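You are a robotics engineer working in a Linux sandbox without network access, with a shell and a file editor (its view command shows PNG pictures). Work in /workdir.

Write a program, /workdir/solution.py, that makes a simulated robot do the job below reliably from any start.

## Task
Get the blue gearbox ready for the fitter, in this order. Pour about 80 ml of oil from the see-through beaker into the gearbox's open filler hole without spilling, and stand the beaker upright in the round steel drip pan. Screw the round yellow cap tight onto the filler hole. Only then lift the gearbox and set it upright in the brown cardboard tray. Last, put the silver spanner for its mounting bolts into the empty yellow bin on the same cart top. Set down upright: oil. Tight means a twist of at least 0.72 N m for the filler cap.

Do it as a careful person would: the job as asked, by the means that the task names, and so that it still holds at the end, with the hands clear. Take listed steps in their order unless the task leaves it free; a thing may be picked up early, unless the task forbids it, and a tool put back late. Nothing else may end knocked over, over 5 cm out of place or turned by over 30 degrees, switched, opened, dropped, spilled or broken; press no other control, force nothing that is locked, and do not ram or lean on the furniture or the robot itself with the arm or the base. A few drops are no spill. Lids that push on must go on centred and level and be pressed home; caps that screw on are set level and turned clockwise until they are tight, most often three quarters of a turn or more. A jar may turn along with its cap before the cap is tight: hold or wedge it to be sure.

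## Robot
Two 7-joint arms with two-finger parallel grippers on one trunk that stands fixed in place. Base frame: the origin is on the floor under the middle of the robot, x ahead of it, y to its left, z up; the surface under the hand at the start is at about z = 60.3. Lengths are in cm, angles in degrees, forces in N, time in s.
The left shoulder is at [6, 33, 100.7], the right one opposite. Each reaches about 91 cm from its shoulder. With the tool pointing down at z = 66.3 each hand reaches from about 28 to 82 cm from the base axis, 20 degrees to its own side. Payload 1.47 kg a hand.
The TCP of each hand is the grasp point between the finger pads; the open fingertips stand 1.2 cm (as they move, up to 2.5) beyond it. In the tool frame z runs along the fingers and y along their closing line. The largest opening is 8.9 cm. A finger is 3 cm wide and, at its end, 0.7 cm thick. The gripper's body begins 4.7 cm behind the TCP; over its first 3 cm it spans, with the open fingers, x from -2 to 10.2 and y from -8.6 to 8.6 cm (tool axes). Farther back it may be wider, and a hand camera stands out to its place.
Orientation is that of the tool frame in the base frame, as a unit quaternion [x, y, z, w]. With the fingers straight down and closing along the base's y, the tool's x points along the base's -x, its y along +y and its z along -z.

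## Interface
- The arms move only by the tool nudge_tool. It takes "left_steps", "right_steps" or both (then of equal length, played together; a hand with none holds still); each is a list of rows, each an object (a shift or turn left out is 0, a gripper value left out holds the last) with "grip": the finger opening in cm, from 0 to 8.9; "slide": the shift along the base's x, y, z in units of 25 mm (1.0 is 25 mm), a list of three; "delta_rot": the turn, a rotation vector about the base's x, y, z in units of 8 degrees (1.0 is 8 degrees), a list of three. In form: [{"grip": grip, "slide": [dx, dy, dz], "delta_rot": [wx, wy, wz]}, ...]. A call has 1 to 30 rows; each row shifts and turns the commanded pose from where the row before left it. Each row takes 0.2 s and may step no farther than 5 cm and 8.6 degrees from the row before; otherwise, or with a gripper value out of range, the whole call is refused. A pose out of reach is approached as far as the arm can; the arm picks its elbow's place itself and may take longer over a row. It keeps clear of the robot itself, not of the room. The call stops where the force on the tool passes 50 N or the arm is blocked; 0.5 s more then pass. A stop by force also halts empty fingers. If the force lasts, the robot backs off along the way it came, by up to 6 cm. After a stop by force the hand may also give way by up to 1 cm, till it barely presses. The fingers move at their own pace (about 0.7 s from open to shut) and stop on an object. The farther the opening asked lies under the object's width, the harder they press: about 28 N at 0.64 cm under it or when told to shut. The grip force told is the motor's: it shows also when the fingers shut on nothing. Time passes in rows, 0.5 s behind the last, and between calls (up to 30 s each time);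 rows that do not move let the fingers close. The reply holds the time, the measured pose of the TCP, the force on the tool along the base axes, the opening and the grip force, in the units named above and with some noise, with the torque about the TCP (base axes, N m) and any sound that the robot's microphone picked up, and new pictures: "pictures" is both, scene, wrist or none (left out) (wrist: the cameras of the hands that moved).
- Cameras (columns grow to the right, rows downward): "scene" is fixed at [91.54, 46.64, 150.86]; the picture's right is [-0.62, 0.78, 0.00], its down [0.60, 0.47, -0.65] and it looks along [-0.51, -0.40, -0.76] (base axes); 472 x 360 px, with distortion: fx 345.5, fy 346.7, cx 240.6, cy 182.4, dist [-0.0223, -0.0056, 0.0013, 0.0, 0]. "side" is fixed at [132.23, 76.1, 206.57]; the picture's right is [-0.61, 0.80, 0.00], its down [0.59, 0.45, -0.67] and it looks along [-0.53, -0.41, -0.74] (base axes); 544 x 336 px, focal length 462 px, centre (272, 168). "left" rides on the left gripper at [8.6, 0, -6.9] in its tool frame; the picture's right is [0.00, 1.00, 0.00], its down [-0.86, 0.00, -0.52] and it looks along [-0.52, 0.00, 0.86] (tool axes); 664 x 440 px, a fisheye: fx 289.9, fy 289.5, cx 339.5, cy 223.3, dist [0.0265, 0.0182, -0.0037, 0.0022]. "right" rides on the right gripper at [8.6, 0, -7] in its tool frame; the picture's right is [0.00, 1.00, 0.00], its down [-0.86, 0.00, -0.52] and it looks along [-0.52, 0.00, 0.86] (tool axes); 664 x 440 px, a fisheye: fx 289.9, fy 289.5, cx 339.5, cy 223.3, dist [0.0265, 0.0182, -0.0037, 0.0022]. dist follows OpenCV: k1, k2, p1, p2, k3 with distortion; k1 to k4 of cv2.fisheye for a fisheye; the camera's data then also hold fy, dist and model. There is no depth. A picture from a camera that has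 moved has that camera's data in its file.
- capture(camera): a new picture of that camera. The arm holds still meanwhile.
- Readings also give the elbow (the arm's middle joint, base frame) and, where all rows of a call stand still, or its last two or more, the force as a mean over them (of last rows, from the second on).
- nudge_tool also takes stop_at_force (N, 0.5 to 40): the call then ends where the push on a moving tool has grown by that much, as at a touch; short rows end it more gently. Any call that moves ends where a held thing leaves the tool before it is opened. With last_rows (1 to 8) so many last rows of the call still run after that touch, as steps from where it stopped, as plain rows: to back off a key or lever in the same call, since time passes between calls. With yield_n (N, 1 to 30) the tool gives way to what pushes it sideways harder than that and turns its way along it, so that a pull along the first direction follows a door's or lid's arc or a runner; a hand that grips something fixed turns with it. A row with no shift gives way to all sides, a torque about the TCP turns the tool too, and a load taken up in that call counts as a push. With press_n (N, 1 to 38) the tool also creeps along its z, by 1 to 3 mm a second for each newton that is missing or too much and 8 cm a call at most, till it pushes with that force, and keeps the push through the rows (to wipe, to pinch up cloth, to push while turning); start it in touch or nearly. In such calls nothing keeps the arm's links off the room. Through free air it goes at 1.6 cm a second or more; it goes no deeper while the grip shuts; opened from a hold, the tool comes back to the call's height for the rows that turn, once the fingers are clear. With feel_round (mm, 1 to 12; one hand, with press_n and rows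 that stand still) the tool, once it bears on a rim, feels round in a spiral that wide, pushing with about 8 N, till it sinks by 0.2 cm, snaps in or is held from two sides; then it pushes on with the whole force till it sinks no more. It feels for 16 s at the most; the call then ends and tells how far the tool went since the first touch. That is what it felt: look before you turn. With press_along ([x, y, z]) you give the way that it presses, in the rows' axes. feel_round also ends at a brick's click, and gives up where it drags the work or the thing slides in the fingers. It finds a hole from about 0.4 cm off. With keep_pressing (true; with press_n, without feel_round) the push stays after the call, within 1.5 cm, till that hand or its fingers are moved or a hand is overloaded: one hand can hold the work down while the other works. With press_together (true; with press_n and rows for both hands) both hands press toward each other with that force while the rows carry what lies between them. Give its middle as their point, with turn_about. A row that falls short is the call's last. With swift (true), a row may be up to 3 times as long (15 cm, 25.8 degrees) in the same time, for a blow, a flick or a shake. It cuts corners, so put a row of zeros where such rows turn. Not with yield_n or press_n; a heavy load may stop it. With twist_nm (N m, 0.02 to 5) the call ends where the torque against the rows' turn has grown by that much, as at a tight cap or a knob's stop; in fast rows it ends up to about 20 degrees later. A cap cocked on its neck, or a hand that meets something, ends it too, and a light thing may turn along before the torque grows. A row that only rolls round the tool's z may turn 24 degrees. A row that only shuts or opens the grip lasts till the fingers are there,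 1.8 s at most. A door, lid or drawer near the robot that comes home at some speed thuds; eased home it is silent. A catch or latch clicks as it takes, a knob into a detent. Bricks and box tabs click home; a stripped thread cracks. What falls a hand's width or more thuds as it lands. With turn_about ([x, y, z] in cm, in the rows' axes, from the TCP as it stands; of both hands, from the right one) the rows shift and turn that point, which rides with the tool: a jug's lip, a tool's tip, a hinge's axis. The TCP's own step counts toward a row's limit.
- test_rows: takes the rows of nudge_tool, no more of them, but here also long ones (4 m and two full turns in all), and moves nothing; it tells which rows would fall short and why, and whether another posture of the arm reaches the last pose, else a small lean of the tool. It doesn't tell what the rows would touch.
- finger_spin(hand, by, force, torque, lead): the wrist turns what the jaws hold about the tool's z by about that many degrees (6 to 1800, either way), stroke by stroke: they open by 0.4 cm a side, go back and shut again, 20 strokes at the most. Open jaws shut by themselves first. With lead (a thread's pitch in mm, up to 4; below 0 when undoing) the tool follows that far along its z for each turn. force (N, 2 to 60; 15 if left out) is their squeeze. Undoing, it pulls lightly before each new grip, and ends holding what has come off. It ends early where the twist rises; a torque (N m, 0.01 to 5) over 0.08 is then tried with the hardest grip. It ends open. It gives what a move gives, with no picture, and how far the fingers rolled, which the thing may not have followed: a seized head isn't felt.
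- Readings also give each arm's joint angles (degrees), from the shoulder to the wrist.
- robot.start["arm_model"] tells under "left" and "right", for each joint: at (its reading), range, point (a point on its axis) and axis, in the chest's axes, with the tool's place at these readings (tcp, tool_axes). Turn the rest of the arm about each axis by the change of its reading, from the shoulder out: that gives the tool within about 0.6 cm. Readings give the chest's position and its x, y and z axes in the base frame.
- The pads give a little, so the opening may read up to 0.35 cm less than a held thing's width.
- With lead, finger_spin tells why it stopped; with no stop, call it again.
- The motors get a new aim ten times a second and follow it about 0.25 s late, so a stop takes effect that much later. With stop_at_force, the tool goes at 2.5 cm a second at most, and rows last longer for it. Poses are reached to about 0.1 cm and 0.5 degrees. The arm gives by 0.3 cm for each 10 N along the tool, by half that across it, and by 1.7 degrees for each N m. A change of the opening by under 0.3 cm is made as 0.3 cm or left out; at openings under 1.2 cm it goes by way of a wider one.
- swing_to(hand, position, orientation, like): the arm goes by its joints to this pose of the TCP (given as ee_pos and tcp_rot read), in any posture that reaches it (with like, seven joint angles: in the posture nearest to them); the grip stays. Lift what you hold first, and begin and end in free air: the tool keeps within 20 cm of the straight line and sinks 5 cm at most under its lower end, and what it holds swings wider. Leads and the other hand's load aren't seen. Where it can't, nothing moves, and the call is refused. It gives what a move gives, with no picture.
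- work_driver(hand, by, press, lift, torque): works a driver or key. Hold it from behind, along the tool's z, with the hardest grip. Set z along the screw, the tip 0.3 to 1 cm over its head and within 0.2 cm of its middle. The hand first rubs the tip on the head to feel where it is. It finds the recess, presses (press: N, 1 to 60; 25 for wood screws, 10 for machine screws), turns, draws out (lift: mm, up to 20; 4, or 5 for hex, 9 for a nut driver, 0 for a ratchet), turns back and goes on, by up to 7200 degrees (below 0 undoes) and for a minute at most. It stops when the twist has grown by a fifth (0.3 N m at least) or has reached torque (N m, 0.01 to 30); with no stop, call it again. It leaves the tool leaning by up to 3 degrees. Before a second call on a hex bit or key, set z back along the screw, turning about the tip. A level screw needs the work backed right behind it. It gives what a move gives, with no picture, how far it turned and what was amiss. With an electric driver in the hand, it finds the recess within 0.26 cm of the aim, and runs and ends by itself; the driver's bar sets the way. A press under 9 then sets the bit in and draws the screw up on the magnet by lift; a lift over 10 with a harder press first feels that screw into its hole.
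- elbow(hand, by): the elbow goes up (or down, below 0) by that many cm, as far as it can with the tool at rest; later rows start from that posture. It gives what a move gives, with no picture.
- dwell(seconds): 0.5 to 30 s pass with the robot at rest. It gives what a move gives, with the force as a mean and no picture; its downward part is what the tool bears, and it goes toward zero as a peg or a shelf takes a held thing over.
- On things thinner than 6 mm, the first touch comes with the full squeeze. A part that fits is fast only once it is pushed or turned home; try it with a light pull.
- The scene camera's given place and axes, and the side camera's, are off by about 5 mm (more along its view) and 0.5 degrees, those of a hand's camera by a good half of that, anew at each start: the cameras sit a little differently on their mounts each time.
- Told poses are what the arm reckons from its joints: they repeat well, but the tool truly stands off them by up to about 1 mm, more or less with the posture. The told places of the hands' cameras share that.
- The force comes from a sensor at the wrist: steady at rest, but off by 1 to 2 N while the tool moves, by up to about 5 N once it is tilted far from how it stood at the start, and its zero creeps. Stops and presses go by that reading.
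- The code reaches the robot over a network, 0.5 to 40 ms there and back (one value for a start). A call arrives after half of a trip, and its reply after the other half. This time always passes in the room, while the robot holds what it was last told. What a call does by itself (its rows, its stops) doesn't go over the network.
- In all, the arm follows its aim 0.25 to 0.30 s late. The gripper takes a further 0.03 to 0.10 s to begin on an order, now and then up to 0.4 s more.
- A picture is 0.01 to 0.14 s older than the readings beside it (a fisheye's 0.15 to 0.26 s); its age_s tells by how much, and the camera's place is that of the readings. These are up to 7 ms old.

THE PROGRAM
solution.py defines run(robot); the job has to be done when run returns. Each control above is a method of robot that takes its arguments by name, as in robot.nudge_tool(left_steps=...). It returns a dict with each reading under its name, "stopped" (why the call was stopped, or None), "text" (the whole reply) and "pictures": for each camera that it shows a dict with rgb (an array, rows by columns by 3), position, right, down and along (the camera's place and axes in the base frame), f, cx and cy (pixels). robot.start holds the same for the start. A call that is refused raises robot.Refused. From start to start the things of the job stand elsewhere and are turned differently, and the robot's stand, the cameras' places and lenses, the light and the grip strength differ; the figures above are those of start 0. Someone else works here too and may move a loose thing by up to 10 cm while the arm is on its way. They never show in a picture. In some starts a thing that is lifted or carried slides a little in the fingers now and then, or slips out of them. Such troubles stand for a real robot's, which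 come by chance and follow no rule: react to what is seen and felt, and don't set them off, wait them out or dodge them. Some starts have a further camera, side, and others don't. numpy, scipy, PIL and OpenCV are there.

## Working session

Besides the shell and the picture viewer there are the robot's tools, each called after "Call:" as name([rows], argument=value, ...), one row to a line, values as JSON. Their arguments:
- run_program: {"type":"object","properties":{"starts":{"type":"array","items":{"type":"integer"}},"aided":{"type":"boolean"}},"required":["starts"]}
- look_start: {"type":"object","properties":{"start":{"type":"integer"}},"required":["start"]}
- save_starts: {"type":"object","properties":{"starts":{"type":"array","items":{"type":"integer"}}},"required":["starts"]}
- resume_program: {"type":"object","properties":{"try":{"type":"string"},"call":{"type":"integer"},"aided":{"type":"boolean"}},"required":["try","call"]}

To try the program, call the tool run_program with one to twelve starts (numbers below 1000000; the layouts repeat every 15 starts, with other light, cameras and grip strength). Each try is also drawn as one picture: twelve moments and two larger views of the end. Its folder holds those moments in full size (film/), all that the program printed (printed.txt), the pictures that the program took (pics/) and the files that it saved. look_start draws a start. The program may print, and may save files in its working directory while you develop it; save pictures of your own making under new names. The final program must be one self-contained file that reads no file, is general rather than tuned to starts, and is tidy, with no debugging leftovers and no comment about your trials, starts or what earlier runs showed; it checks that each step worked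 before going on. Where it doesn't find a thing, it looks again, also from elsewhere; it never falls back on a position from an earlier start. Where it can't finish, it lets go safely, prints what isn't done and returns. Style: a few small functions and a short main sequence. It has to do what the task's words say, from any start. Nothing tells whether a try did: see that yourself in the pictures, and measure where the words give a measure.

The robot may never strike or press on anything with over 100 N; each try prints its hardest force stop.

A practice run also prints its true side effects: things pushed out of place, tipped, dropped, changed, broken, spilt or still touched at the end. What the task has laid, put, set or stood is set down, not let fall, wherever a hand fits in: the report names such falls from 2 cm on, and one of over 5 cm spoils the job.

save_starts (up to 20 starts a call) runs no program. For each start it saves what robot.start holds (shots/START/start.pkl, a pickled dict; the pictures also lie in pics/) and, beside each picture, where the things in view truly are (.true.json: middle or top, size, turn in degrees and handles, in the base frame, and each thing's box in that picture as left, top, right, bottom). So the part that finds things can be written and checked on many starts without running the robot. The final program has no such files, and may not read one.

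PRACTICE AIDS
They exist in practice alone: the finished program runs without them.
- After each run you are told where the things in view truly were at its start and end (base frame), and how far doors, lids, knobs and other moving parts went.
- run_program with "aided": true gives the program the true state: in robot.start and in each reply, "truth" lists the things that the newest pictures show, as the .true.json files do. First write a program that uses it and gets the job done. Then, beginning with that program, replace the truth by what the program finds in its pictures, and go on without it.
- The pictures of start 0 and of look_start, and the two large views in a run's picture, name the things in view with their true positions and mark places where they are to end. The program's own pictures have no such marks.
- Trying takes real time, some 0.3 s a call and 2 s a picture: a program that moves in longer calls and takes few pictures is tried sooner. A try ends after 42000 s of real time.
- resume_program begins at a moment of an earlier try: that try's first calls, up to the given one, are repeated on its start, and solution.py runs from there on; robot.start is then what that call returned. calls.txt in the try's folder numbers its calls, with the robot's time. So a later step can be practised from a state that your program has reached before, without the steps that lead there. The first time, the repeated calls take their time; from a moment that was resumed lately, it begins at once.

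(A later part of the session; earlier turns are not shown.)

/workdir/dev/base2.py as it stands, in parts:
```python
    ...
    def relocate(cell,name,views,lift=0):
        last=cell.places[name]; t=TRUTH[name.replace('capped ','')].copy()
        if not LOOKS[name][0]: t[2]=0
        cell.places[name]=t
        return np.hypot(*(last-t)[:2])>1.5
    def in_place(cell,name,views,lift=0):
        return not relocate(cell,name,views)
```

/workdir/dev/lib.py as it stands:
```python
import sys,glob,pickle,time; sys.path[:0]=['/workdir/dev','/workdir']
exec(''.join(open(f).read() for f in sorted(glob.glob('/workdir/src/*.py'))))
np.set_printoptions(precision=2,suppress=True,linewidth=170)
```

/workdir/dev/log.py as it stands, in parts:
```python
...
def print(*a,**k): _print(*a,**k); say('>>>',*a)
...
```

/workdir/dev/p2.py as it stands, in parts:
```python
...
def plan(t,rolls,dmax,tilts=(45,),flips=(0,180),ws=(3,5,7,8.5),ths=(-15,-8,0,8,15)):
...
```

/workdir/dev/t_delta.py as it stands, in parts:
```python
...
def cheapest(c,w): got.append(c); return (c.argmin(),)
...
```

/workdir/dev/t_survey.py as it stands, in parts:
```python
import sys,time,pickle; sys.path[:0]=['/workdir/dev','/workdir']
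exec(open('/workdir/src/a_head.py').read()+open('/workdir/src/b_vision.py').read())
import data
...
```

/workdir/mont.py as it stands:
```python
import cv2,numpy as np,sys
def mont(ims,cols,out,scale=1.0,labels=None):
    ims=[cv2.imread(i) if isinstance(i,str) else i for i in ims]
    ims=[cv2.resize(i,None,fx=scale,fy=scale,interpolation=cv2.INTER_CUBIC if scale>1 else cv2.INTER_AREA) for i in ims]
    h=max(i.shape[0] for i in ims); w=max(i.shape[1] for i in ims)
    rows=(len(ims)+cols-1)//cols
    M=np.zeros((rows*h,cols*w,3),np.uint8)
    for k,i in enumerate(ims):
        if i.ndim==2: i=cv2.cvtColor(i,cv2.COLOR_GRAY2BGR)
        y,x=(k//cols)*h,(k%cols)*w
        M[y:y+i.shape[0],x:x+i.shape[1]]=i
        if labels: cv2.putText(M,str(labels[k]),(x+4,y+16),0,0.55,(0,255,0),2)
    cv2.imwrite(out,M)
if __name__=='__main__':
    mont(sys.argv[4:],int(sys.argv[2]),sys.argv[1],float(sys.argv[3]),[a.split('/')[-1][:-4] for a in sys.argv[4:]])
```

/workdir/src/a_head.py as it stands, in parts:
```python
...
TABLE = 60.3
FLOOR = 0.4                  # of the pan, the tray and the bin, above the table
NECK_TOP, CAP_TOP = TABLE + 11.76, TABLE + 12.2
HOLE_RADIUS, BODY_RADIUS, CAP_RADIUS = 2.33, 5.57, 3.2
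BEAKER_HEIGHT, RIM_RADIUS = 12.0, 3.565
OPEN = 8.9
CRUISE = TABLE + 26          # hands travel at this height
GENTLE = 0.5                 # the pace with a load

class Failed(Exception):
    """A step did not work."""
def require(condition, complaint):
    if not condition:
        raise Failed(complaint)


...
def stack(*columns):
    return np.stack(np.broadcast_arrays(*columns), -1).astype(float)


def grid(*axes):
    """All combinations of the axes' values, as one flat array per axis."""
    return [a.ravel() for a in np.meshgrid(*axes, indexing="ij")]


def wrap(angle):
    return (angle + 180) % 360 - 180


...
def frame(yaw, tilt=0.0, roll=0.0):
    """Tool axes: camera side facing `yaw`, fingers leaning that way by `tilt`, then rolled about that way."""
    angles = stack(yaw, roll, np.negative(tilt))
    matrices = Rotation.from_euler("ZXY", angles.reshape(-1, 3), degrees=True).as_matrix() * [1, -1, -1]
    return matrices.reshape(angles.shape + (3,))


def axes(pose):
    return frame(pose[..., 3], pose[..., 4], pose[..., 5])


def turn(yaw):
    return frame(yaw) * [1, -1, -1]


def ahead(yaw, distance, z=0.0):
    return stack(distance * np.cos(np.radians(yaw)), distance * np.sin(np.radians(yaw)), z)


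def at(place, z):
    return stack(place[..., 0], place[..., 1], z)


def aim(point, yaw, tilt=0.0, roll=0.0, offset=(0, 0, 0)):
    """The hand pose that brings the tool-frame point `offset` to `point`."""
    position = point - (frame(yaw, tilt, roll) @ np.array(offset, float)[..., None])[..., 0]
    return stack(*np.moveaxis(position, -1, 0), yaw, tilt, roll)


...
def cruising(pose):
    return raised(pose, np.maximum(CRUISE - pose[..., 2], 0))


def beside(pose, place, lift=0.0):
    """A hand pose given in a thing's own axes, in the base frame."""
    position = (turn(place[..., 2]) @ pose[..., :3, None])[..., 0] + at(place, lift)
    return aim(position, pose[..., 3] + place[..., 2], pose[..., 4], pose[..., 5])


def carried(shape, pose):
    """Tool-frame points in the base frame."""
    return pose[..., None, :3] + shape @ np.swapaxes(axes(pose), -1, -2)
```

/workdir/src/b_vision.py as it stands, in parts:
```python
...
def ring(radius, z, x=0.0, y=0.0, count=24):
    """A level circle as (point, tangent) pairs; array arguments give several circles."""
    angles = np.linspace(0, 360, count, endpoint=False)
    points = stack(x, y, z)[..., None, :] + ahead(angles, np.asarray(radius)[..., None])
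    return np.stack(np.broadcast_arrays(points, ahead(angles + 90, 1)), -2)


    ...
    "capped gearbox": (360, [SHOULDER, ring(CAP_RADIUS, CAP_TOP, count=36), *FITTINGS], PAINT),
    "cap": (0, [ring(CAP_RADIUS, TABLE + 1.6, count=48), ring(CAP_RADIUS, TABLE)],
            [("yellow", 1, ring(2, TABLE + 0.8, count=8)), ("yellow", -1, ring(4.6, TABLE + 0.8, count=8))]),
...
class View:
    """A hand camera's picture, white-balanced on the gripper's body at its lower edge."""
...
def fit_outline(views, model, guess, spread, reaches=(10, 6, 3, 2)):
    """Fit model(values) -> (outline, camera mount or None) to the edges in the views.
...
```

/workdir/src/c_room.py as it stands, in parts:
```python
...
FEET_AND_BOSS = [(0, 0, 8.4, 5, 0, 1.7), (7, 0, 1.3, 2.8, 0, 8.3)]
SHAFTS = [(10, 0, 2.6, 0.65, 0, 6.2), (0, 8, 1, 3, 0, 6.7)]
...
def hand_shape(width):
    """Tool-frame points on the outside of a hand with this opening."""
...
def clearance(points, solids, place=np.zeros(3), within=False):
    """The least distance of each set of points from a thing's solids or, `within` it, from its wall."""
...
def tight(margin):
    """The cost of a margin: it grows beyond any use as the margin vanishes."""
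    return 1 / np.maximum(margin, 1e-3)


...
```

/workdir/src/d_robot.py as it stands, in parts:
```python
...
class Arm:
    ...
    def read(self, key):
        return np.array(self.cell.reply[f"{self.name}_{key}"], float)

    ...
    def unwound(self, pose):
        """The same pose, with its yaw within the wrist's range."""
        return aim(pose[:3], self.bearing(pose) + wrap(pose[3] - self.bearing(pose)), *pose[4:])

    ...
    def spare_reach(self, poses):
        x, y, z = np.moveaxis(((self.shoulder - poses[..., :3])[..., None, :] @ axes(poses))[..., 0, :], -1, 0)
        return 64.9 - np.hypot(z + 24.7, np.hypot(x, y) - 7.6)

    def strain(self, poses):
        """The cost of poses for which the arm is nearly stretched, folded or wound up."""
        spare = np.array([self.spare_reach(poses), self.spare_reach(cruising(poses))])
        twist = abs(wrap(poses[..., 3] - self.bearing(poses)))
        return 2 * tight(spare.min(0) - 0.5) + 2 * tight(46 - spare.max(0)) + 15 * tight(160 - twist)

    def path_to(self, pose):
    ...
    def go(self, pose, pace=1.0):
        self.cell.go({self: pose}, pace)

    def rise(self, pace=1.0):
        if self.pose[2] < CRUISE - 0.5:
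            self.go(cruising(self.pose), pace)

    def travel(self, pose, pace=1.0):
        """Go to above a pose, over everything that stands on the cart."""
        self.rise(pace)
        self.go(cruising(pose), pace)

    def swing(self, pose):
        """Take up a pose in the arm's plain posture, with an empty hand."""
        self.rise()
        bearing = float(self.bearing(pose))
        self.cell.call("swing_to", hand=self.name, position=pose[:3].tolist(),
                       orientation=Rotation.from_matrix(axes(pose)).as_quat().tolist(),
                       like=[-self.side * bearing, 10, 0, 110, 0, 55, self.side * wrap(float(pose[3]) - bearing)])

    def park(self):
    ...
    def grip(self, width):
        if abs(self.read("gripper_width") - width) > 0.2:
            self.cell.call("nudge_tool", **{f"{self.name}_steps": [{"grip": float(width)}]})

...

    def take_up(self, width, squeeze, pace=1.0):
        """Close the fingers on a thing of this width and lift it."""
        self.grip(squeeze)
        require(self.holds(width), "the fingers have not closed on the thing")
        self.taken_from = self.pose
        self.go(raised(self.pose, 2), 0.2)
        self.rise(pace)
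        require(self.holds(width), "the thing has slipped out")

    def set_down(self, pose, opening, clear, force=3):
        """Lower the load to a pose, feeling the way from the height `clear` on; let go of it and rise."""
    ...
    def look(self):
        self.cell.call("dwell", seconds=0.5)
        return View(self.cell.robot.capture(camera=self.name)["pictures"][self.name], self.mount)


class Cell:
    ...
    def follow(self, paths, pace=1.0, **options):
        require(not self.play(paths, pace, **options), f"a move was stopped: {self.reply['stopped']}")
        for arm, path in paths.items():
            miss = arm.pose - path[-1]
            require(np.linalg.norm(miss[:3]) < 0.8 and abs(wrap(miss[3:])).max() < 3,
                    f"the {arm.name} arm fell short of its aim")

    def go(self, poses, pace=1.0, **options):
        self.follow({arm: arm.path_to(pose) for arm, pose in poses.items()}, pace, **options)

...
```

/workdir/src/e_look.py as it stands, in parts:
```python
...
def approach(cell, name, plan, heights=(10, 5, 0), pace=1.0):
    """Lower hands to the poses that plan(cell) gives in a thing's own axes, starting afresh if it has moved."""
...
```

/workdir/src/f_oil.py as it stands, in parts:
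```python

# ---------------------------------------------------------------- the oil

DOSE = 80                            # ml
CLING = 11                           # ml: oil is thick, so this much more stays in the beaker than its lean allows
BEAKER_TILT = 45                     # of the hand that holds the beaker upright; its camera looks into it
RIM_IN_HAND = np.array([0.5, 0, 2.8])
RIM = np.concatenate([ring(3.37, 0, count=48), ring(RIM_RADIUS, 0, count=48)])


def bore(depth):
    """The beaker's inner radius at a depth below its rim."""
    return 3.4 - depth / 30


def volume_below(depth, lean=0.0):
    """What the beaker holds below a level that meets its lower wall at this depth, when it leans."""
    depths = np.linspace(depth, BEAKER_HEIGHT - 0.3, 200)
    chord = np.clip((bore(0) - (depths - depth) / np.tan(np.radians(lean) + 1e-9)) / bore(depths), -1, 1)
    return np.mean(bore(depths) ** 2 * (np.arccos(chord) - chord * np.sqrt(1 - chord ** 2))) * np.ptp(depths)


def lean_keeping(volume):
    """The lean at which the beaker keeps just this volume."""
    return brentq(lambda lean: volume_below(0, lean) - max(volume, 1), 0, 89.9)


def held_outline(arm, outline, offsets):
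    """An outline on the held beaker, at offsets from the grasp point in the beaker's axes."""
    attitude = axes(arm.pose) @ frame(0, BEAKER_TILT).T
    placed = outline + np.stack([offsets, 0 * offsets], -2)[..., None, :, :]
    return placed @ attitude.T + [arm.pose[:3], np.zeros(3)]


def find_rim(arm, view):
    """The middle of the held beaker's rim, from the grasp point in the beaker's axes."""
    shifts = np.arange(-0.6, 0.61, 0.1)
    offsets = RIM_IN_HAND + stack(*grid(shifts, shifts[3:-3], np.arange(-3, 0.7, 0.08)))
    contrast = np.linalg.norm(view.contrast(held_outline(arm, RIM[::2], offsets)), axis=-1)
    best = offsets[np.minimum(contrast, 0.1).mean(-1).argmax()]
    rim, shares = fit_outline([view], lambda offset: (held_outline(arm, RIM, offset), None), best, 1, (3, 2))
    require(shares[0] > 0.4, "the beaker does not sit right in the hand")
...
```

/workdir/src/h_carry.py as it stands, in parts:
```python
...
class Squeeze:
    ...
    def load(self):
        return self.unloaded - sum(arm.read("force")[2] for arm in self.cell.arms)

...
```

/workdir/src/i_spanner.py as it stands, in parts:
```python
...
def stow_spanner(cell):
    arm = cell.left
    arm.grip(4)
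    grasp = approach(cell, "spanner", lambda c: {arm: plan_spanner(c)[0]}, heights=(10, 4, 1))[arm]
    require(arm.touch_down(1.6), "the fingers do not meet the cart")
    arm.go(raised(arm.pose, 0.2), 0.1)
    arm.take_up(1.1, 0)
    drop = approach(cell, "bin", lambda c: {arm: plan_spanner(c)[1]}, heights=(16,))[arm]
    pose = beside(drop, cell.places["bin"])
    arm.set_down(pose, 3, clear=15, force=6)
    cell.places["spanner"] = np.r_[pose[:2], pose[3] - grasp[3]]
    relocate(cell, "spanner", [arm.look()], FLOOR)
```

```bash
cd /workdir; python3 - <<'EOF'
import re
def sub(f,a,b):
    s=open('src/'+f).read(); assert s.count(a)==1,(f,a,s.count(a)); open('src/'+f,'w').write(s.replace(a,b))
open('src/f_oil.py','w').write('''

# ---------------------------------------------------------------- the oil

DOSE = 80                            # ml
CLING = 11                           # ml: oil is thick, so this much more stays in the beaker than its lean allows
BEAKER_TILT = 45                     # of the hand that holds the beaker upright; its camera looks into it
RIM_IN_HAND = np.array([0.5, 0, 2.8]) @ frame(0, BEAKER_TILT)
RIM = np.concatenate([ring(3.37, 0, count=48), ring(RIM_RADIUS, 0, count=48)])


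def bore(depth):
    """The beaker's inner radius at a depth below its rim."""
    return 3.4 - depth / 30


def volume_below(depth, lean=0.0):
    """What the beaker holds below a level that meets its lower wall at this depth, when it leans."""
    depths = np.linspace(depth, BEAKER_HEIGHT - 0.3, 200)
    chord = np.clip((bore(0) - (depths - depth) / np.tan(np.radians(lean) + 1e-9)) / bore(depths), -1, 1)
    return np.mean(bore(depths) ** 2 * (np.arccos(chord) - chord * np.sqrt(1 - chord ** 2))) * np.ptp(depths)


def lean_keeping(volume):
    """The lean at which the beaker keeps just this volume."""
    return brentq(lambda lean: volume_below(0, lean) - max(volume, 1), 0, 89.9)


class HeldBeaker:
    """How the beaker sits in the hand: the middle of its rim, and the hand's tilt at which it stands upright."""

    def __init__(self, arm):
        self.arm, self.rim, self.tilt = arm, RIM_IN_HAND, BEAKER_TILT

    def placed(self, outline, rim, tilt):
        """An outline, given from the middle of the rim, in the base frame."""
        hand = axes(self.arm.pose)
        middle = self.arm.pose[:3] + rim @ hand.T
        return outline @ frame(0, tilt) @ hand.T + np.stack([middle, 0 * middle], -2)[..., None, :, :]

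    def find_rim(self, view):
        shifts = stack(*grid(np.arange(-0.8, 1.5, 0.1), np.arange(-0.3, 0.31, 0.1), np.arange(-2.5, 0.7, 0.08)))
        rims = RIM_IN_HAND + shifts @ frame(0, BEAKER_TILT)
        contrast = np.linalg.norm(view.contrast(self.placed(RIM[::2], rims, self.tilt)), axis=-1)
        self.rim, shares = fit_outline([view], lambda rim: (self.placed(RIM, rim, self.tilt), None),
                                       rims[np.minimum(contrast, 0.1).mean(-1).argmax()], 1, (3, 2))
        require(shares[0] > 0.4 and np.linalg.norm(self.rim - RIM_IN_HAND) < 1.3, "the beaker has slid in the hand")

    def measure(self):
        """The oil in the upright beaker. Its dark edge shows the level's depth, and how the beaker leans."""
        self.arm.cell.call("dwell", seconds=2)
        view = self.arm.look()
        self.find_rim(view)
        x, y, depth = grid(np.arange(-1.2, 1.21, 0.06), np.arange(-0.18, 0.19, 0.06), np.arange(3, 11, 0.04))
        levels = self.placed(ring(bore(depth), -depth, x, y, count=36), self.rim, self.arm.pose[4])
        steps = np.minimum(view.contrast(levels)[..., 0], 0.15).mean(-1)
        best = steps.argmax()
        require(steps[best] > 0.03, "the oil's level does not show")
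        self.tilt = self.arm.pose[4] - np.degrees(x[best] / depth[best])
        return volume_below(depth[best])

    def standing(self, place, floor, yaw):
        """The hand's pose when the beaker stands on a floor."""
        return aim(at(place, TABLE + floor + BEAKER_HEIGHT), yaw, self.tilt, 0, self.rim)

    def pouring(self, hole, yaw, lean):
        """Hand poses that keep the beaker's lip over the filler hole, as low as the housing allows."""
        slope = np.tan(np.radians(np.maximum(lean, 0.1)))
        height = np.minimum(0.6 + np.maximum(2.7 / slope, BODY_RADIUS / slope - 3.4),
                            1.5 + (BEAKER_HEIGHT + 0.5) * np.cos(np.radians(lean)))
        lip = self.rim + RIM_RADIUS * frame(0, self.tilt)[0]
        return aim(at(hole, NECK_TOP + height) - ahead(yaw, 0.3), yaw, self.tilt - lean, 0, lip)


def plan_beaker_grasp(cell, name="beaker"):
    """The pose in which the left hand holds the upright beaker where the named thing stands."""
    grasps = HeldBeaker(cell.left).standing(np.zeros(2), 0, np.arange(0, 360, 5))
    poses = beside(grasps, cell.places[name])
    room = cell.room(carried(hand_shape(OPEN), poses), skip=["beaker", "pan"])
    cost = tight(room) + 2 * cell.left.strain(poses)
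    return {cell.left: grasps[cheapest(cost, "hold the beaker")]}


def plan_pour(cell):
    """The hand's pose, in the gearbox's axes, from which the beaker is leant over the filler hole."""
    leans = np.array([0, 25, 35, 45, 55, 65, 80])
    pours = HeldBeaker(cell.left).pouring(np.zeros(2), np.arange(0, 360, 5)[:, None], leans)
    poses = beside(pours, cell.places["gearbox"])
    wall = ring(3.4, np.array([0, -3, -6, -9, -12]), count=12)[..., 0, :].reshape(-1, 3)
    points = carried(np.concatenate([hand_shape(7), wall @ frame(0, BEAKER_TILT) + RIM_IN_HAND]), poses)
    room = np.minimum(cell.room(points, skip=["beaker", "gearbox"]),
                      clearance(points, FEET_AND_BOSS + SHAFTS, cell.places["gearbox"]))
    return {cell.left: pours[cheapest((tight(room) + cell.left.strain(poses)).max(1), "pour")][0]}


def bring_beaker(cell, name, plan):
    """Carry the beaker to above its planned pose at a thing, after a look from where it does not hide that."""
    arm = cell.left
    for _ in range(4):
        grasp = plan(cell)[arm]
        pose = cruising(beside(grasp, cell.places[name]))
        lookouts = aim(at(cell.places[name], pose[2]) + ahead(pose[3] + np.arange(90, 271, 15), 24), *pose[3:])
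        arm.travel(lookouts[(arm.strain(lookouts) + arm.crosses(lookouts, pose)).argmin()], GENTLE)
        if not relocate(cell, name, [arm.look()]):
            return arm.travel(beside(grasp, cell.places[name]), GENTLE)
    raise Failed(f"the beaker does not get to the {name}")


def pour(cell, beaker, volume, amount):
    """Pour an amount of the beaker's volume into the filler hole below its lip."""
    def lean_to(lean, pace):
        poses = beaker.pouring(cell.places["gearbox"], yaw, np.linspace(beaker.tilt - arm.pose[4], lean, 40)[1:])
        cell.follow({arm: np.array([arm.pose, *poses])}, pace)

    arm, yaw, brink = cell.left, cell.left.pose[3], lean_keeping(volume) - 8
    try:
        lean_to(brink, GENTLE)
        view = arm.look()
        beaker.find_rim(view)
        require(in_place(cell, "gearbox", [view]), "the gearbox has moved")
        lean_to(lean_keeping(volume - amount - CLING), 0.12)
        cell.call("dwell", seconds=6)
        lean_to(brink, 0.4)
    finally:
        lean_to(0, GENTLE)


def stand_beaker(cell, beaker):
    """Stand the held beaker in the middle of the pan."""
    arm = cell.left
    bring_beaker(cell, "pan", lambda c: plan_beaker_grasp(c, "pan"))
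    beaker.measure()
    arm.set_down(beaker.standing(cell.places["pan"], FLOOR, arm.pose[3]), OPEN, clear=8)
    cell.places["beaker"] = cell.places["pan"]
    views = [arm.look()]
    relocate(cell, "beaker", views, FLOOR)
    relocate(cell, "pan", views)
    require(np.hypot(*(cell.places["beaker"] - cell.places["pan"])[:2]) < 2.8, "the beaker is not in the pan")


def pour_oil(cell):
    arm, beaker = cell.left, HeldBeaker(cell.left)
    arm.grip(OPEN)
    approach(cell, "beaker", plan_beaker_grasp)
    arm.take_up(6.9, GENTLE)
    bring_beaker(cell, "gearbox", plan_pour)
    for _ in range(6):
        volume = beaker.measure()
        cell.oil_at_start = cell.oil_at_start or volume
        lacking = DOSE - (cell.oil_at_start - volume)
        if lacking < 6:
            return stand_beaker(cell, beaker)
        pour(cell, beaker, volume, lacking - 1)
    raise Failed("the oil does not flow as it should")
''')
sub('d_robot.py','''    def take_up(self, width, squeeze, pace=1.0):''','''    def take_up(self, width, pace=1.0):''')
sub('d_robot.py','''        self.grip(squeeze)
''','''        self.grip(0)
''')
sub('d_robot.py','''    def strain(self, poses):
        """The cost of poses for which the arm is nearly stretched, folded or wound up."""
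        spare = np.array([self.spare_reach(poses), self.spare_reach(cruising(poses))])
        twist = abs(wrap(poses[..., 3] - self.bearing(poses)))
        return 2 * tight(spare.min(0) - 0.5) + 2 * tight(46 - spare.max(0)) + 15 * tight(160 - twist)
''','''    def twist(self, poses):
        """How far the hand faces to the left of the arm's own direction."""
        return wrap(poses[..., 3] - self.bearing(poses))

    def strain(self, poses):
        """The cost of poses for which the arm is nearly stretched, folded or wound up, or its wrist straight."""
        spare = np.array([self.spare_reach(poses), self.spare_reach(cruising(poses))])
        twist = abs(self.twist(poses))
        return (2 * tight(spare.min(0) - 0.5) + 2 * tight(46 - spare.max(0)) + 15 * tight(160 - twist)
                + 15 * tight(np.maximum(twist - 7, 4 * (FLAT - poses[..., 4]))))

    def crosses(self, start, end):
        """Whether a flat hand would pass the arm's own direction, where the wrist can flip over."""
        return (self.twist(start) * self.twist(end) < 0) & (np.minimum(start[..., 4], end[..., 4]) > FLAT)
''')
sub('d_robot.py','''        self.rise(pace)
        self.go(cruising(pose), pace)
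''','''        self.rise(pace)
        if self.crosses(self.pose, pose):
            bearing = -15 * self.side
            self.go(aim(self.shoulder + ahead(bearing, 55, 3), bearing, self.pose[4]), pace)
        self.go(cruising(pose), pace)
''')
sub('d_robot.py','''        return aim(pose[:3], self.bearing(pose) + wrap(pose[3] - self.bearing(pose)), *pose[4:])''','''        return aim(pose[:3], self.bearing(pose) + self.twist(pose), *pose[4:])''')
sub('d_robot.py','''        bearing = float(self.bearing(pose))
        self.cell.call("swing_to", hand=self.name, position=pose[:3].tolist(),
                       orientation=Rotation.from_matrix(axes(pose)).as_quat().tolist(),
                       like=[-self.side * bearing, 10, 0, 110, 0, 55, self.side * wrap(float(pose[3]) - bearing)])
''','''        posture = [-self.side * float(self.bearing(pose)), 10, 0, 110, 0, 55, self.side * float(self.twist(pose))]
        try:
            self.cell.call("swing_to", hand=self.name, position=pose[:3].tolist(), like=posture,
                           orientation=Rotation.from_matrix(axes(pose)).as_quat().tolist())
        except Failed:
            self.go(pose)
''')
sub('a_head.py','''GENTLE = 0.5 ''','''FLAT = 35                    # a hand that tilts by more may come into line with the forearm
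GENTLE = 0.5 ''')
sub('a_head.py','HOLE_RADIUS, BODY_RADIUS, CAP_RADIUS = 2.33, 5.57, 3.2','HOLE_RADIUS, BODY_RADIUS, CAP_RADIUS = 2.33, 5.57, 3.15')
sub('b_vision.py','ring(CAP_RADIUS, TABLE + 1.6, count=48)','ring(CAP_RADIUS, TABLE + 1.5, count=48)')
sub('i_spanner.py','arm.take_up(1.1, 0)','arm.take_up(1.1)')
EOF
cat > dev/t_oil.py <<'EOF'
exec(open('/workdir/dev/lib.py').read())
class A:
    class cell:
        def call(*a,**k): pass
for s in sys.argv[1:]:
    L=pickle.load(open(f'/workdir/runs/{s}/log.pkl','rb')); print(s)
    for i,l in enumerate(L):
        if 'pour_oil' in l['who'] and l['width']<8 and l['pose'][4]>35:
            a=A(); a.pose=l['pose']; a.look=lambda:View(l['pic'],l['mount']); h=HeldBeaker(a); t=time.time()
            b=l['raw'].get('beaker'); p=l['pose']
            try: v=h.measure()
            except Failed as e: v=-1
            rim=h.rim@frame(0,45).T
            if b:
                c=(np.array(b['centre'])-p[:3])@turn(p[3]); tp=np.degrees((rim[0]-c[0])/6)
            print(i,'%-22s'%l['who'][9:40],'vol %.1f'%v,'pitch %.1f'%(h.tilt-p[4]),*(['true %d (%.1f)'%(b['tilt'],tp)] if b else []),'rim',rim,'%.1fs'%(time.time()-t))
EOF
export OMP_NUM_THREADS=1; (python3 dev/t_oil.py 015_start0 015_start1 015_start2 015_start4 015_start5 > /tmp/a.txt &  python3 dev/t_oil.py 015_start6 015_start7 015_start9 015_start10 015_start14 > /tmp/b.txt; wait); cat /tmp/a.txt /tmp/b.txt | cut -c1-100
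```

```text
015_start0
18 measure_oil            vol 195.0 pitch -0.7 true 0 (0.2) rim [0.52 0.04 2.86] 1.5s
19 pour/peek              vol 196.3 pitch 1.3 true 2 (1.6) rim [ 0.72 -0.03  2.77] 1.6s
21 measure_oil            vol 143.9 pitch -3.0 true 4 (-2.6) rim [ 1.12 -0.05  2.16] 1.2s
22 pour/peek              vol 154.0 pitch -3.1 true 5 (-3.4) rim [ 1.14 -0.06  2.15] 1.2s
24 measure_oil            vol 150.2 pitch -3.1 true 4 (-3.0) rim [ 1.12 -0.05  2.17] 1.3s
25 pour/peek              vol 150.2 pitch -0.0 true 0 (-0.0) rim [ 1.04 -0.04  1.92] 1.2s
27 measure_oil            vol 126.4 pitch 0.5 true 0 (0.2) rim [ 1.05 -0.03  1.93] 1.2s
28 pour/peek              vol 122.7 pitch -0.5 true 1 (-0.4) rim [ 1.07 -0.04  1.94] 1.2s
30 measure_oil            vol 120.2 pitch -4.0 true 5 (-3.3) rim [ 1.16 -0.07  2.  ] 1.3s
31 stand_beaker/peek      vol 127.6 pitch -4.2 true 5 (-3.1) rim [ 1.2  -0.04  2.01] 1.2s
32 stand_beaker           vol 120.2 pitch -4.5 true 5 (-3.0) rim [ 1.18 -0.06  2.04] 1.6s
015_start1
18 measure_oil            vol 173.1 pitch 0.6 true 0 (1.0) rim [0.52 0.   2.78] 1.6s
19 pour/peek              vol 169.2 pitch 0.6 true 0 (0.3) rim [ 0.52 -0.04  2.79] 1.8s
21 measure_oil            vol 103.0 pitch 0.4 true 0 (0.3) rim [ 0.55 -0.01  2.8 ] 1.9s
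22 pour/peek              vol 106.7 pitch -0.0 true 0 (0.7) rim [ 0.51 -0.06  2.8 ] 1.4s
24 measure_oil            vol 99.3 pitch 0.4 true 0 (0.5) rim [ 0.53 -0.03  2.77] 1.1s
25 pour/peek              vol 92.0 pitch 1.2 true 0 (1.4) rim [ 0.69 -0.03  3.01] 1.2s
27 measure_oil            vol 96.9 pitch 0.8 true 0 (0.6) rim [ 0.51 -0.03  2.79] 1.9s
28 stand_beaker/peek      vol 98.1 pitch -0.0 true 1 (0.8) rim [ 0.54 -0.01  2.8 ] 1.3s
29 stand_beaker           vol 95.7 pitch -0.0 true 0 (0.2) rim [ 0.54 -0.05  2.79] 1.2s
015_start2
18 measure_oil            vol 148.9 pitch 0.5 true 1 (0.4) rim [ 0.52 -0.02  2.71] 1.7s
19 pour/peek              vol 151.4 pitch 0.5 true 1 (0.6) rim [ 0.53 -0.01  2.71] 1.3s
21 measure_oil            vol 82.4 pitch 0.8 true 1 (0.5) rim [ 0.57 -0.    2.71] 1.2s
22 stand_beaker/peek      vol 88.4 pitch 0.4 true 1 (1.3) rim [0.56 0.01 2.69] 1.2s
23 stand_beaker           vol 82.4 pitch 0.4 true 1 (1.7) rim [0.57 0.01 2.71] 1.3s
015_start4
18 measure_oil            vol 165.4 pitch -0.0 true 0 (0.5) rim [ 0.53 -0.    2.83] 1.4s
27 measure_oil            vol 167.9 pitch 0.6 true 0 (0.2) rim [ 0.52 -0.02  2.76] 1.3s
36 measure_oil            vol 167.9 pitch -0.0 true 0 (0.5) rim [ 0.49 -0.02  2.77] 1.7s
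45 measure_oil            vol 170.5 pitch -0.0 true 0 (0.7) rim [ 0.44 -0.01  2.86] 1.3s
46 pour/peek              vol 174.3 pitch -0.0 true 0 (0.8) rim [0.34 0.03 2.85] 1.6s
47 measure_oil            vol 174.3 pitch -0.0 true 0 (0.8) rim [0.33 0.02 2.86] 1.4s
48 pour/peek              vol 171.8 pitch 0.6 true 0 (0.4) rim [0.36 0.07 2.87] 1.3s
49 measure_oil            vol 171.8 pitch 0.6 true 0 (0.4) rim [0.36 0.07 2.88] 1.2s
50 pour/peek              vol 170.5 pitch -0.6 true 0 (0.7) rim [0.34 0.   2.87] 1.7s
52 measure_oil            vol 93.3 pitch -0.0 true 0 (0.3) rim [0.34 0.04 2.87] 1.4s
53 pour/peek              vol 95.7 pitch -0.0 true 0 (0.7) rim [0.34 0.02 2.83] 1.3s
55 measure_oil            vol 86.0 pitch -0.0 true 0 (0.6) rim [0.38 0.03 2.86] 1.6s
56 stand_beaker/peek      vol 88.4 pitch -0.4 true 1 (0.1) rim [ 0.37 -0.04  2.83] 1.4s
015_start5
18 measure_oil            vol 147.7 pitch -0.0 true 0 (0.3) rim [0.44 0.01 2.91] 1.2s
19 pour/peek              vol 145.1 pitch -0.0 true 1 (0.1) rim [ 0.41 -0.02  2.91] 1.2s
21 measure_oil            vol 71.6 pitch -0.7 true 1 (-0.7) rim [0.42 0.03 2.9 ] 1.2s
22 stand_beaker/peek      vol 70.4 pitch -0.4 true 1 (-0.1) rim [ 0.54 -0.02  2.87] 1.3s
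31 measure_oil            vol 70.4 pitch 0.4 true 0 (0.5) rim [0.48 0.01 2.77] 1.5s
32 pour/peek              vol 70.4 pitch 0.4 true 0 (0.5) rim [ 0.49 -0.01  2.77] 1.2s
34 measure_oil            vol 59.7 pitch 0.4 true 0 (0.5) rim [ 0.49 -0.02  2.74] 1.7s
35 stand_beaker/peek      vol 64.4 pitch 0.7 true 0 (1.2) rim [ 0.6  -0.01  2.71] 1.4s
36 stand_beaker           vol 57.3 pitch -0.4 true 0 (1.0) rim [ 0.61 -0.01  2.77] 1.3s
015_start6
18 measure_oil            vol 205.4 pitch 0.7 true 0 (1.3) rim [ 0.48 -0.06  2.79] 2.4s
19 pour/peek              vol 206.7 pitch 0.7 true 1 (2.4) rim [0.82 0.03 2.66] 1.2s
21 measure_oil            vol 189.8 pitch -3.2 true 5 (-2.3) rim [1.01 0.03 2.66] 1.6s
22 pour/peek              vol 191.1 pitch -3.2 true 5 (-2.7) rim [ 1.03 -0.01  2.66] 1.3s
24 measure_oil            vol 180.8 pitch -4.2 true 6 (-3.5) rim [1.02 0.02 2.65] 1.5s
25 pour/peek              vol 176.9 pitch -4.1 true 6 (-3.1) rim [1.03 0.02 2.68] 1.5s
27 measure_oil            vol 138.9 pitch -0.5 true 1 (0.0) rim [0.9  0.01 2.53] 2.1s
28 pour/peek              vol 140.1 pitch -1.0 true 2 (-0.2) rim [0.91 0.   2.5 ] 1.3s
29 measure_oil            vol 145.1 pitch -1.0 true 2 (-0.1) rim [ 0.91 -0.01  2.5 ] 1.6s
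30 pour/peek              vol 137.6 pitch -0.5 true 1 (-1.2) rim [ 0.83 -0.    2.47] 1.7s
31 measure_oil            vol 137.6 pitch -0.5 true 1 (-0.7) rim [ 0.83 -0.    2.47] 1.9s
32 pour/peek              vol 135.1 pitch -1.0 true 1 (-1.5) rim [ 0.83 -0.01  2.49] 1.8s
41 measure_oil            vol 133.9 pitch -0.0 true 0 (0.2) rim [ 0.59 -0.04  2.74] 2.2s
42 pour/peek              vol 141.4 pitch 2.5 true 3 (3.3) rim [1.08 0.04 2.58] 1.4s
51 measure_oil            vol 140.1 pitch -0.0 true 1 (1.1) rim [ 0.56 -0.04  2.85] 1.8s
52 pour/peek              vol 137.6 pitch 1.9 true 2 (3.0) rim [0.56 0.04 2.67] 1.3s
61 measure_oil            vol 136.4 pitch -0.0 true 0 (1.2) rim [ 0.48 -0.05  2.74] 1.3s
62 pour/peek              vol 142.6 pitch 1.0 true 1 (1.7) rim [0.63 0.03 2.7 ] 1.2s
64 measure_oil            vol 121.4 pitch 1.4 true 2 (1.9) rim [0.76 0.01 2.69] 1.6s
65 stand_beaker/peek      vol 128.9 pitch 1.4 true 2 (2.4) rim [0.78 0.01 2.67] 1.3s
66 stand_beaker/peek      vol 125.2 pitch 0.9 true 2 (2.2) rim [ 0.77 -0.    2.67] 1.2s
67 stand_beaker/peek      vol 126.4 pitch 1.4 true 2 (2.2) rim [0.78 0.05 2.68] 1.3s
68 stand_beaker           vol 126.4 pitch 1.4 true 2 (2.1) rim [0.77 0.02 2.68] 1.4s
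015_start7
18 measure_oil            vol 150.2 pitch -0.5 true 1 (0.9) rim [ 0.46 -0.05  2.76] 1.3s
19 pour/peek              vol 147.7 pitch 0.5 true 1 (0.3) rim [0.42 0.06 2.78] 1.9s
21 measure_oil            vol 72.8 pitch 0.4 true 1 (0.5) rim [0.42 0.07 2.77] 1.3s
22 pour/peek              vol 71.6 pitch 0.4 true 1 (-0.1) rim [0.43 0.03 2.76] 1.3s
24 measure_oil            vol 74.0 pitch -0.0 true 1 (-0.2) rim [0.41 0.04 2.76] 1.6s
25 pour/peek              vol 75.2 pitch -0.8 true 1 (0.4) rim [0.41 0.03 2.76] 1.4s
27 measure_oil            vol 70.4 pitch 0.4 true 1 (0.4) rim [0.41 0.03 2.77] 1.2s
28 stand_beaker/peek      vol 68.0 pitch -0.4 true 1 (0.3) rim [ 0.43 -0.05  2.75] 1.6s
29 stand_beaker           vol 69.2 pitch -0.7 true 1 (0.2) rim [ 0.39 -0.06  2.76] 1.5s
015_start9
18 measure_oil            vol 164.1 pitch 0.6 true 1 (1.4) rim [ 0.72 -0.03  2.74] 1.5s
19 pour/peek              vol 169.2 pitch 1.1 true 1 (1.7) rim [0.74 0.05 2.73] 1.2s
21 measure_oil            vol 84.8 pitch 1.2 true 1 (1.3) rim [0.74 0.06 2.76] 1.1s
22 stand_beaker/peek      vol 86.0 pitch 0.8 true 1 (0.9) rim [0.73 0.03 2.75] 1.4s
23 stand_beaker           vol 84.8 pitch 0.8 true 1 (1.4) rim [0.72 0.07 2.74] 1.9s
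015_start10
18 measure_oil            vol 165.4 pitch 1.1 true 2 (1.5) rim [0.65 0.04 2.7 ] 1.2s
19 pour/peek              vol 167.9 pitch 0.6 true 1 (0.7) rim [0.65 0.02 2.7 ] 1.4s
21 measure_oil            vol 80.0 pitch 1.2 true 2 (0.7) rim [ 0.66 -0.03  2.71] 1.4s
22 stand_beaker/peek      vol 86.0 pitch 3.1 true 4 (4.1) rim [ 0.6  -0.09  2.5 ] 1.7s
23 stand_beaker           vol 86.0 pitch 3.1 true 4 (4.3) rim [ 0.6  -0.07  2.49] 1.3s
015_start14
18 measure_oil            vol 155.2 pitch -0.0 true 0 (2.5) rim [0.55 0.01 2.78] 1.3s
19 pour/peek              vol 154.0 pitch -0.0 true 0 (0.5) rim [0.5  0.06 2.76] 1.5s
29 measure_oil            vol 84.8 pitch -0.0 true 0 (2.5) rim [ 0.56 -0.    2.83] 1.5s
30 pour/peek              vol 87.2 pitch 0.4 true 0 (0.3) rim [0.5  0.03 2.8 ] 1.3s
40 measure_oil            vol 74.0 pitch 0.4 true 0 (2.4) rim [ 0.44 -0.    2.91] 1.2s
41 stand_beaker/peek      vol 80.0 pitch 0.8 true 1 (0.4) rim [0.36 0.01 2.91] 1.4s
42 stand_beaker           vol 75.2 pitch 0.8 true 0 (0.8) rim [0.36 0.04 2.9 ] 1.2s
```

```bash
cd /workdir; cat > dev/t_oil2.py <<'EOF'
exec(open('/workdir/dev/lib.py').read())
from mont import mont
D=[]
for s in (0,1,2,4,5,6,7,9,10,11,12,14):
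    L=pickle.load(open(f'/workdir/runs/015_start{s}/log.pkl','rb')); g=0
    for i,l in enumerate(L):
        if l['who'].endswith('pour_oil/pour') or l['who']=='pour_oil/pour': g+=1
        if 'pour_oil' in l['who'] and l['width']<8 and l['pose'][4]>35: D.append((s,g,i,l))
pickle.dump(D,open('/workdir/dev/oilviews.pkl','wb'))
ims=[]
for k in ((2,18),(2,19),(2,21),(2,22),(0,21),(0,22),(5,34),(5,35),(14,29),(6,42)):
    l=[d for d in D if (d[0],d[2])==k][0][3]
    im=np.ascontiguousarray(l['pic']['rgb'][215:395,245:425,::-1]); ims.append(cv2.resize(im,None,fx=2,fy=2,interpolation=cv2.INTER_CUBIC))
mont(ims,5,'/workdir/v/a.png',.9)
EOF
python3 dev/t_oil2.py
```

```text
(no output)
```

View /workdir/v/a.png

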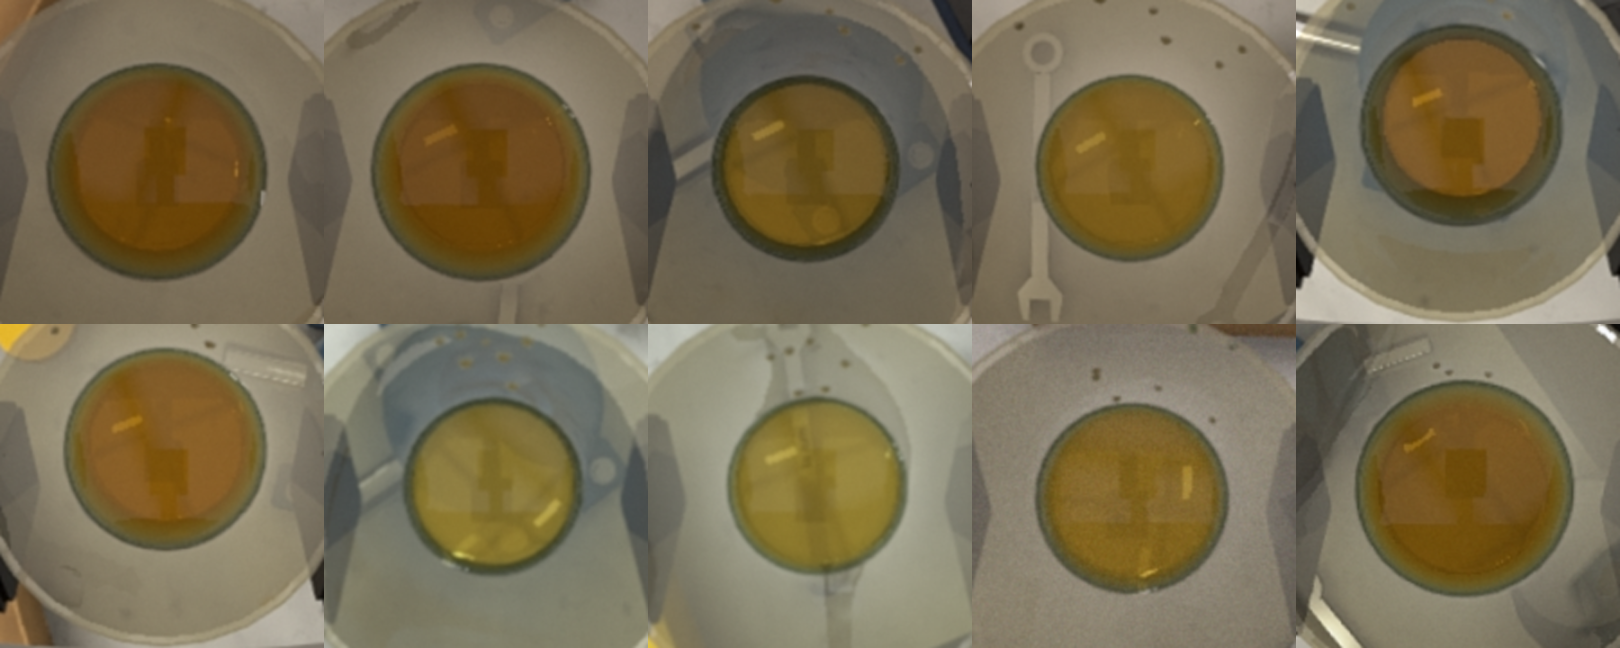

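```bash
cd /workdir; cat > dev/t_oil3.py <<'EOF'
exec(open('/workdir/dev/lib.py').read())
D=pickle.load(open('/workdir/dev/oilviews.pkl','rb'))
class A: pass
R={}
for s,g,i,l in D:
    a=A(); a.pose=l['pose']; view=View(l['pic'],l['mount']); h=HeldBeaker(a)
    try: h.find_rim(view)
    except Failed: pass
    def level(x,y,depth): return h.placed(ring(bore(depth),-depth,x,y,count=48),h.rim,a.pose[4])
    G=grid(np.arange(-1.2,1.21,.1),np.arange(-.2,.21,.1),np.arange(3,11,.1))
    c=view.contrast(level(*G))[...,0]
    st=np.sqrt(np.maximum(c,0)).mean(-1); b=st.argmax(); g0=np.array(G)[:,b]
    v,sh=fit_outline([view],lambda v:(level(*v),None),g0,1,(2,2))
    bk=l['raw'].get('beaker',{})
    R.setdefault((s,g),[]).append((volume_below(g0[2]),volume_below(v[2]),-np.degrees(v[0]/v[2]),bk.get('tilt',np.nan),st[b],sh[0]))
for k,r in R.items():
    r=np.array(r); print(k,'coarse',r[:,0].round(),'fit',r[:,1].round(),'pitch',r[:,2].round(1),r[:,3],'min score %.2f %.2f'%(r[:,4].min(),r[:,5].min()))
print('sd',[np.sqrt(np.mean([np.var(np.array(r)[:,j],ddof=1) for r in R.values() if len(r)>1])) for j in (0,1)])
EOF
export OMP_NUM_THREADS=1; python3 dev/t_oil3.py | cut -c1-230
```

```text
(0, 0) coarse [198. 198.] fit [196. 196.] pitch [-0.1  1.2] [0. 2.] min score 0.54 0.96
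(0, 1) coarse [150. 150.] fit [149. 149.] pitch [-2.9 -3.7] [4. 5.] min score 0.53 0.98
(0, 2) coarse [146. 146.] fit [147. 146.] pitch [-3.3 -0.2] [4. 0.] min score 0.54 0.98
(0, 3) coarse [118. 121.] fit [119. 121.] pitch [ 0.2 -0.8] [0. 1.] min score 0.55 0.96
(0, 4) coarse [118. 118. 118.] fit [118. 118. 118.] pitch [-4.1 -4.2 -4.2] [5. 5. 5.] min score 0.48 0.96
(1, 0) coarse [169. 172.] fit [169. 170.] pitch [ 0.1 -0.1] [0. 0.] min score 0.57 0.98
(1, 1) coarse [103. 103.] fit [101. 101.] pitch [-0.1 -0.2] [0. 0.] min score 0.55 1.00
(1, 2) coarse [94. 91.] fit [94. 89.] pitch [0.  0.9] [0. 0.] min score 0.55 1.00
(1, 3) coarse [91. 94. 94.] fit [91. 92. 91.] pitch [ 0.4 -0.3 -0.1] [0. 1. 0.] min score 0.49 1.00
(2, 0) coarse [150. 150.] fit [149. 149.] pitch [ 0.3 -0. ] [1. 1.] min score 0.56 0.98
(2, 1) coarse [82. 82. 82.] fit [81. 82. 79.] pitch [0.2 0.2 0.3] [1. 1. 1.] min score 0.54 0.98
(4, 0) coarse [169. 169. 169. 169. 169. 169. 169. 169. 169.] fit [169. 168. 168. 169. 168. 168. 169. 169. 169.] pitch [ 0.1  0.2  0.3  0.1 -0.1 -0.1  0.1  0.1 -0.3] [0. 0. 0. 0. 0. 0. 0. 0. 0.] min score 0.56 0.98
(4, 1) coarse [91. 94.] fit [91. 91.] pitch [-0.  -0.3] [0. 0.] min score 0.54 1.00
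(4, 2) coarse [88. 88.] fit [85. 86.] pitch [-0.2 -0.5] [0. 1.] min score 0.54 0.94
(5, 0) coarse [150. 146.] fit [147. 147.] pitch [ 0.3 -0.2] [0. 1.] min score 0.52 0.98
(5, 1) coarse [67. 70. 73. 70.] fit [68. 69. 70. 69.] pitch [-0.4 -0.8  0.1  0.3] [1. 1. 0. 0.] min score 0.50 0.98
(5, 2) coarse [61. 64. 61.] fit [59. 60. 57.] pitch [ 0.3  0.4 -0.4] [0. 0. 0.] min score 0.46 0.90
(6, 0) coarse [207. 207.] fit [208. 208.] pitch [0.3 0.7] [0. 1.] min score 0.52 0.98
(6, 1) coarse [194. 194.] fit [193. 194.] pitch [-3.1 -3.3] [5. 5.] min score 0.57 0.98
(6, 2) coarse [178. 178.] fit [179. 179.] pitch [-4.1 -4.2] [6. 6.] min score 0.55 1.00
(6, 3) coarse [137. 140. 140. 140. 140. 140. 137. 140. 140. 140. 140. 140.] fit [137. 139. 139. 138. 139. 139. 138. 138. 140. 138. 139. 138.] pitch [-0.5 -1.2 -1.3 -0.6 -0.6 -1.3  0.1  2.2  0.1  1.6 -0.   0.9] [1. 2. 2. 1. 1. 1. 0
(6, 4) coarse [125. 125. 125. 125. 125.] fit [123. 124. 124. 124. 125.] pitch [1.  1.1 0.7 0.9 1. ] [2. 2. 2. 2. 2.] min score 0.58 0.98
(7, 0) coarse [150. 150.] fit [150. 148.] pitch [-0.1  0.1] [1. 1.] min score 0.56 1.00
(7, 1) coarse [70. 70.] fit [68. 70.] pitch [ 0.1 -0.1] [1. 1.] min score 0.59 1.00
(7, 2) coarse [67. 70.] fit [68. 69.] pitch [-0.3 -0.4] [1. 1.] min score 0.57 0.98
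(7, 3) coarse [67. 67. 64.] fit [66. 67. 63.] pitch [ 0.  -0.4 -0.6] [1. 1. 1.] min score 0.51 0.94
(9, 0) coarse [162. 162.] fit [163. 163.] pitch [0.8 1. ] [1. 1.] min score 0.58 1.00
(9, 1) coarse [82. 82. 82.] fit [82. 83. 82.] pitch [0.8 0.5 0.5] [1. 1. 1.] min score 0.56 0.96
(10, 0) coarse [169. 169.] fit [168. 167.] pitch [1.2 0.7] [2. 1.] min score 0.56 0.97
(10, 1) coarse [82. 85. 82.] fit [81. 82. 80.] pitch [1.1 2.7 2.8] [2. 4. 4.] min score 0.55 0.98
(11, 0) coarse [165. 165. 165. 162. 165. 162. 162. 162.] fit [165. 164. 165. 163. 165. 162. 164. 162.] pitch [ 0.1 -1.   0.   0.1  0.1  0.5  0.   0.3] [0. 1. 0. 0. 0. 1. 0. 0.] min score 0.47 0.97
(12, 0) coarse [169. 162. 169. 162. 169. 169. 169. 169.] fit [169. 163. 169. 161. 169. 167. 169. 168.] pitch [-0.3  1.4  0.1  0.5  0.2 -0.   0.2  0.3] [0. 0. 0. 0. 0. 0. 0. 1.] min score 0.54 0.96
(14, 0) coarse [156. 156.] fit [157. 157.] pitch [ 0.2 -0.3] [0. 0.] min score 0.56 0.98
(14, 1) coarse [88. 85.] fit [86. 85.] pitch [ 0.1 -0.1] [0. 0.] min score 0.58 0.98
(14, 2) coarse [76. 76. 76.] fit [76. 76. 74.] pitch [0.1 0.4 0.6] [0. 1. 0.] min score 0.52 0.98
sd [np.float64(1.3524853868967275), np.float64(1.1553627910880278)]
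```

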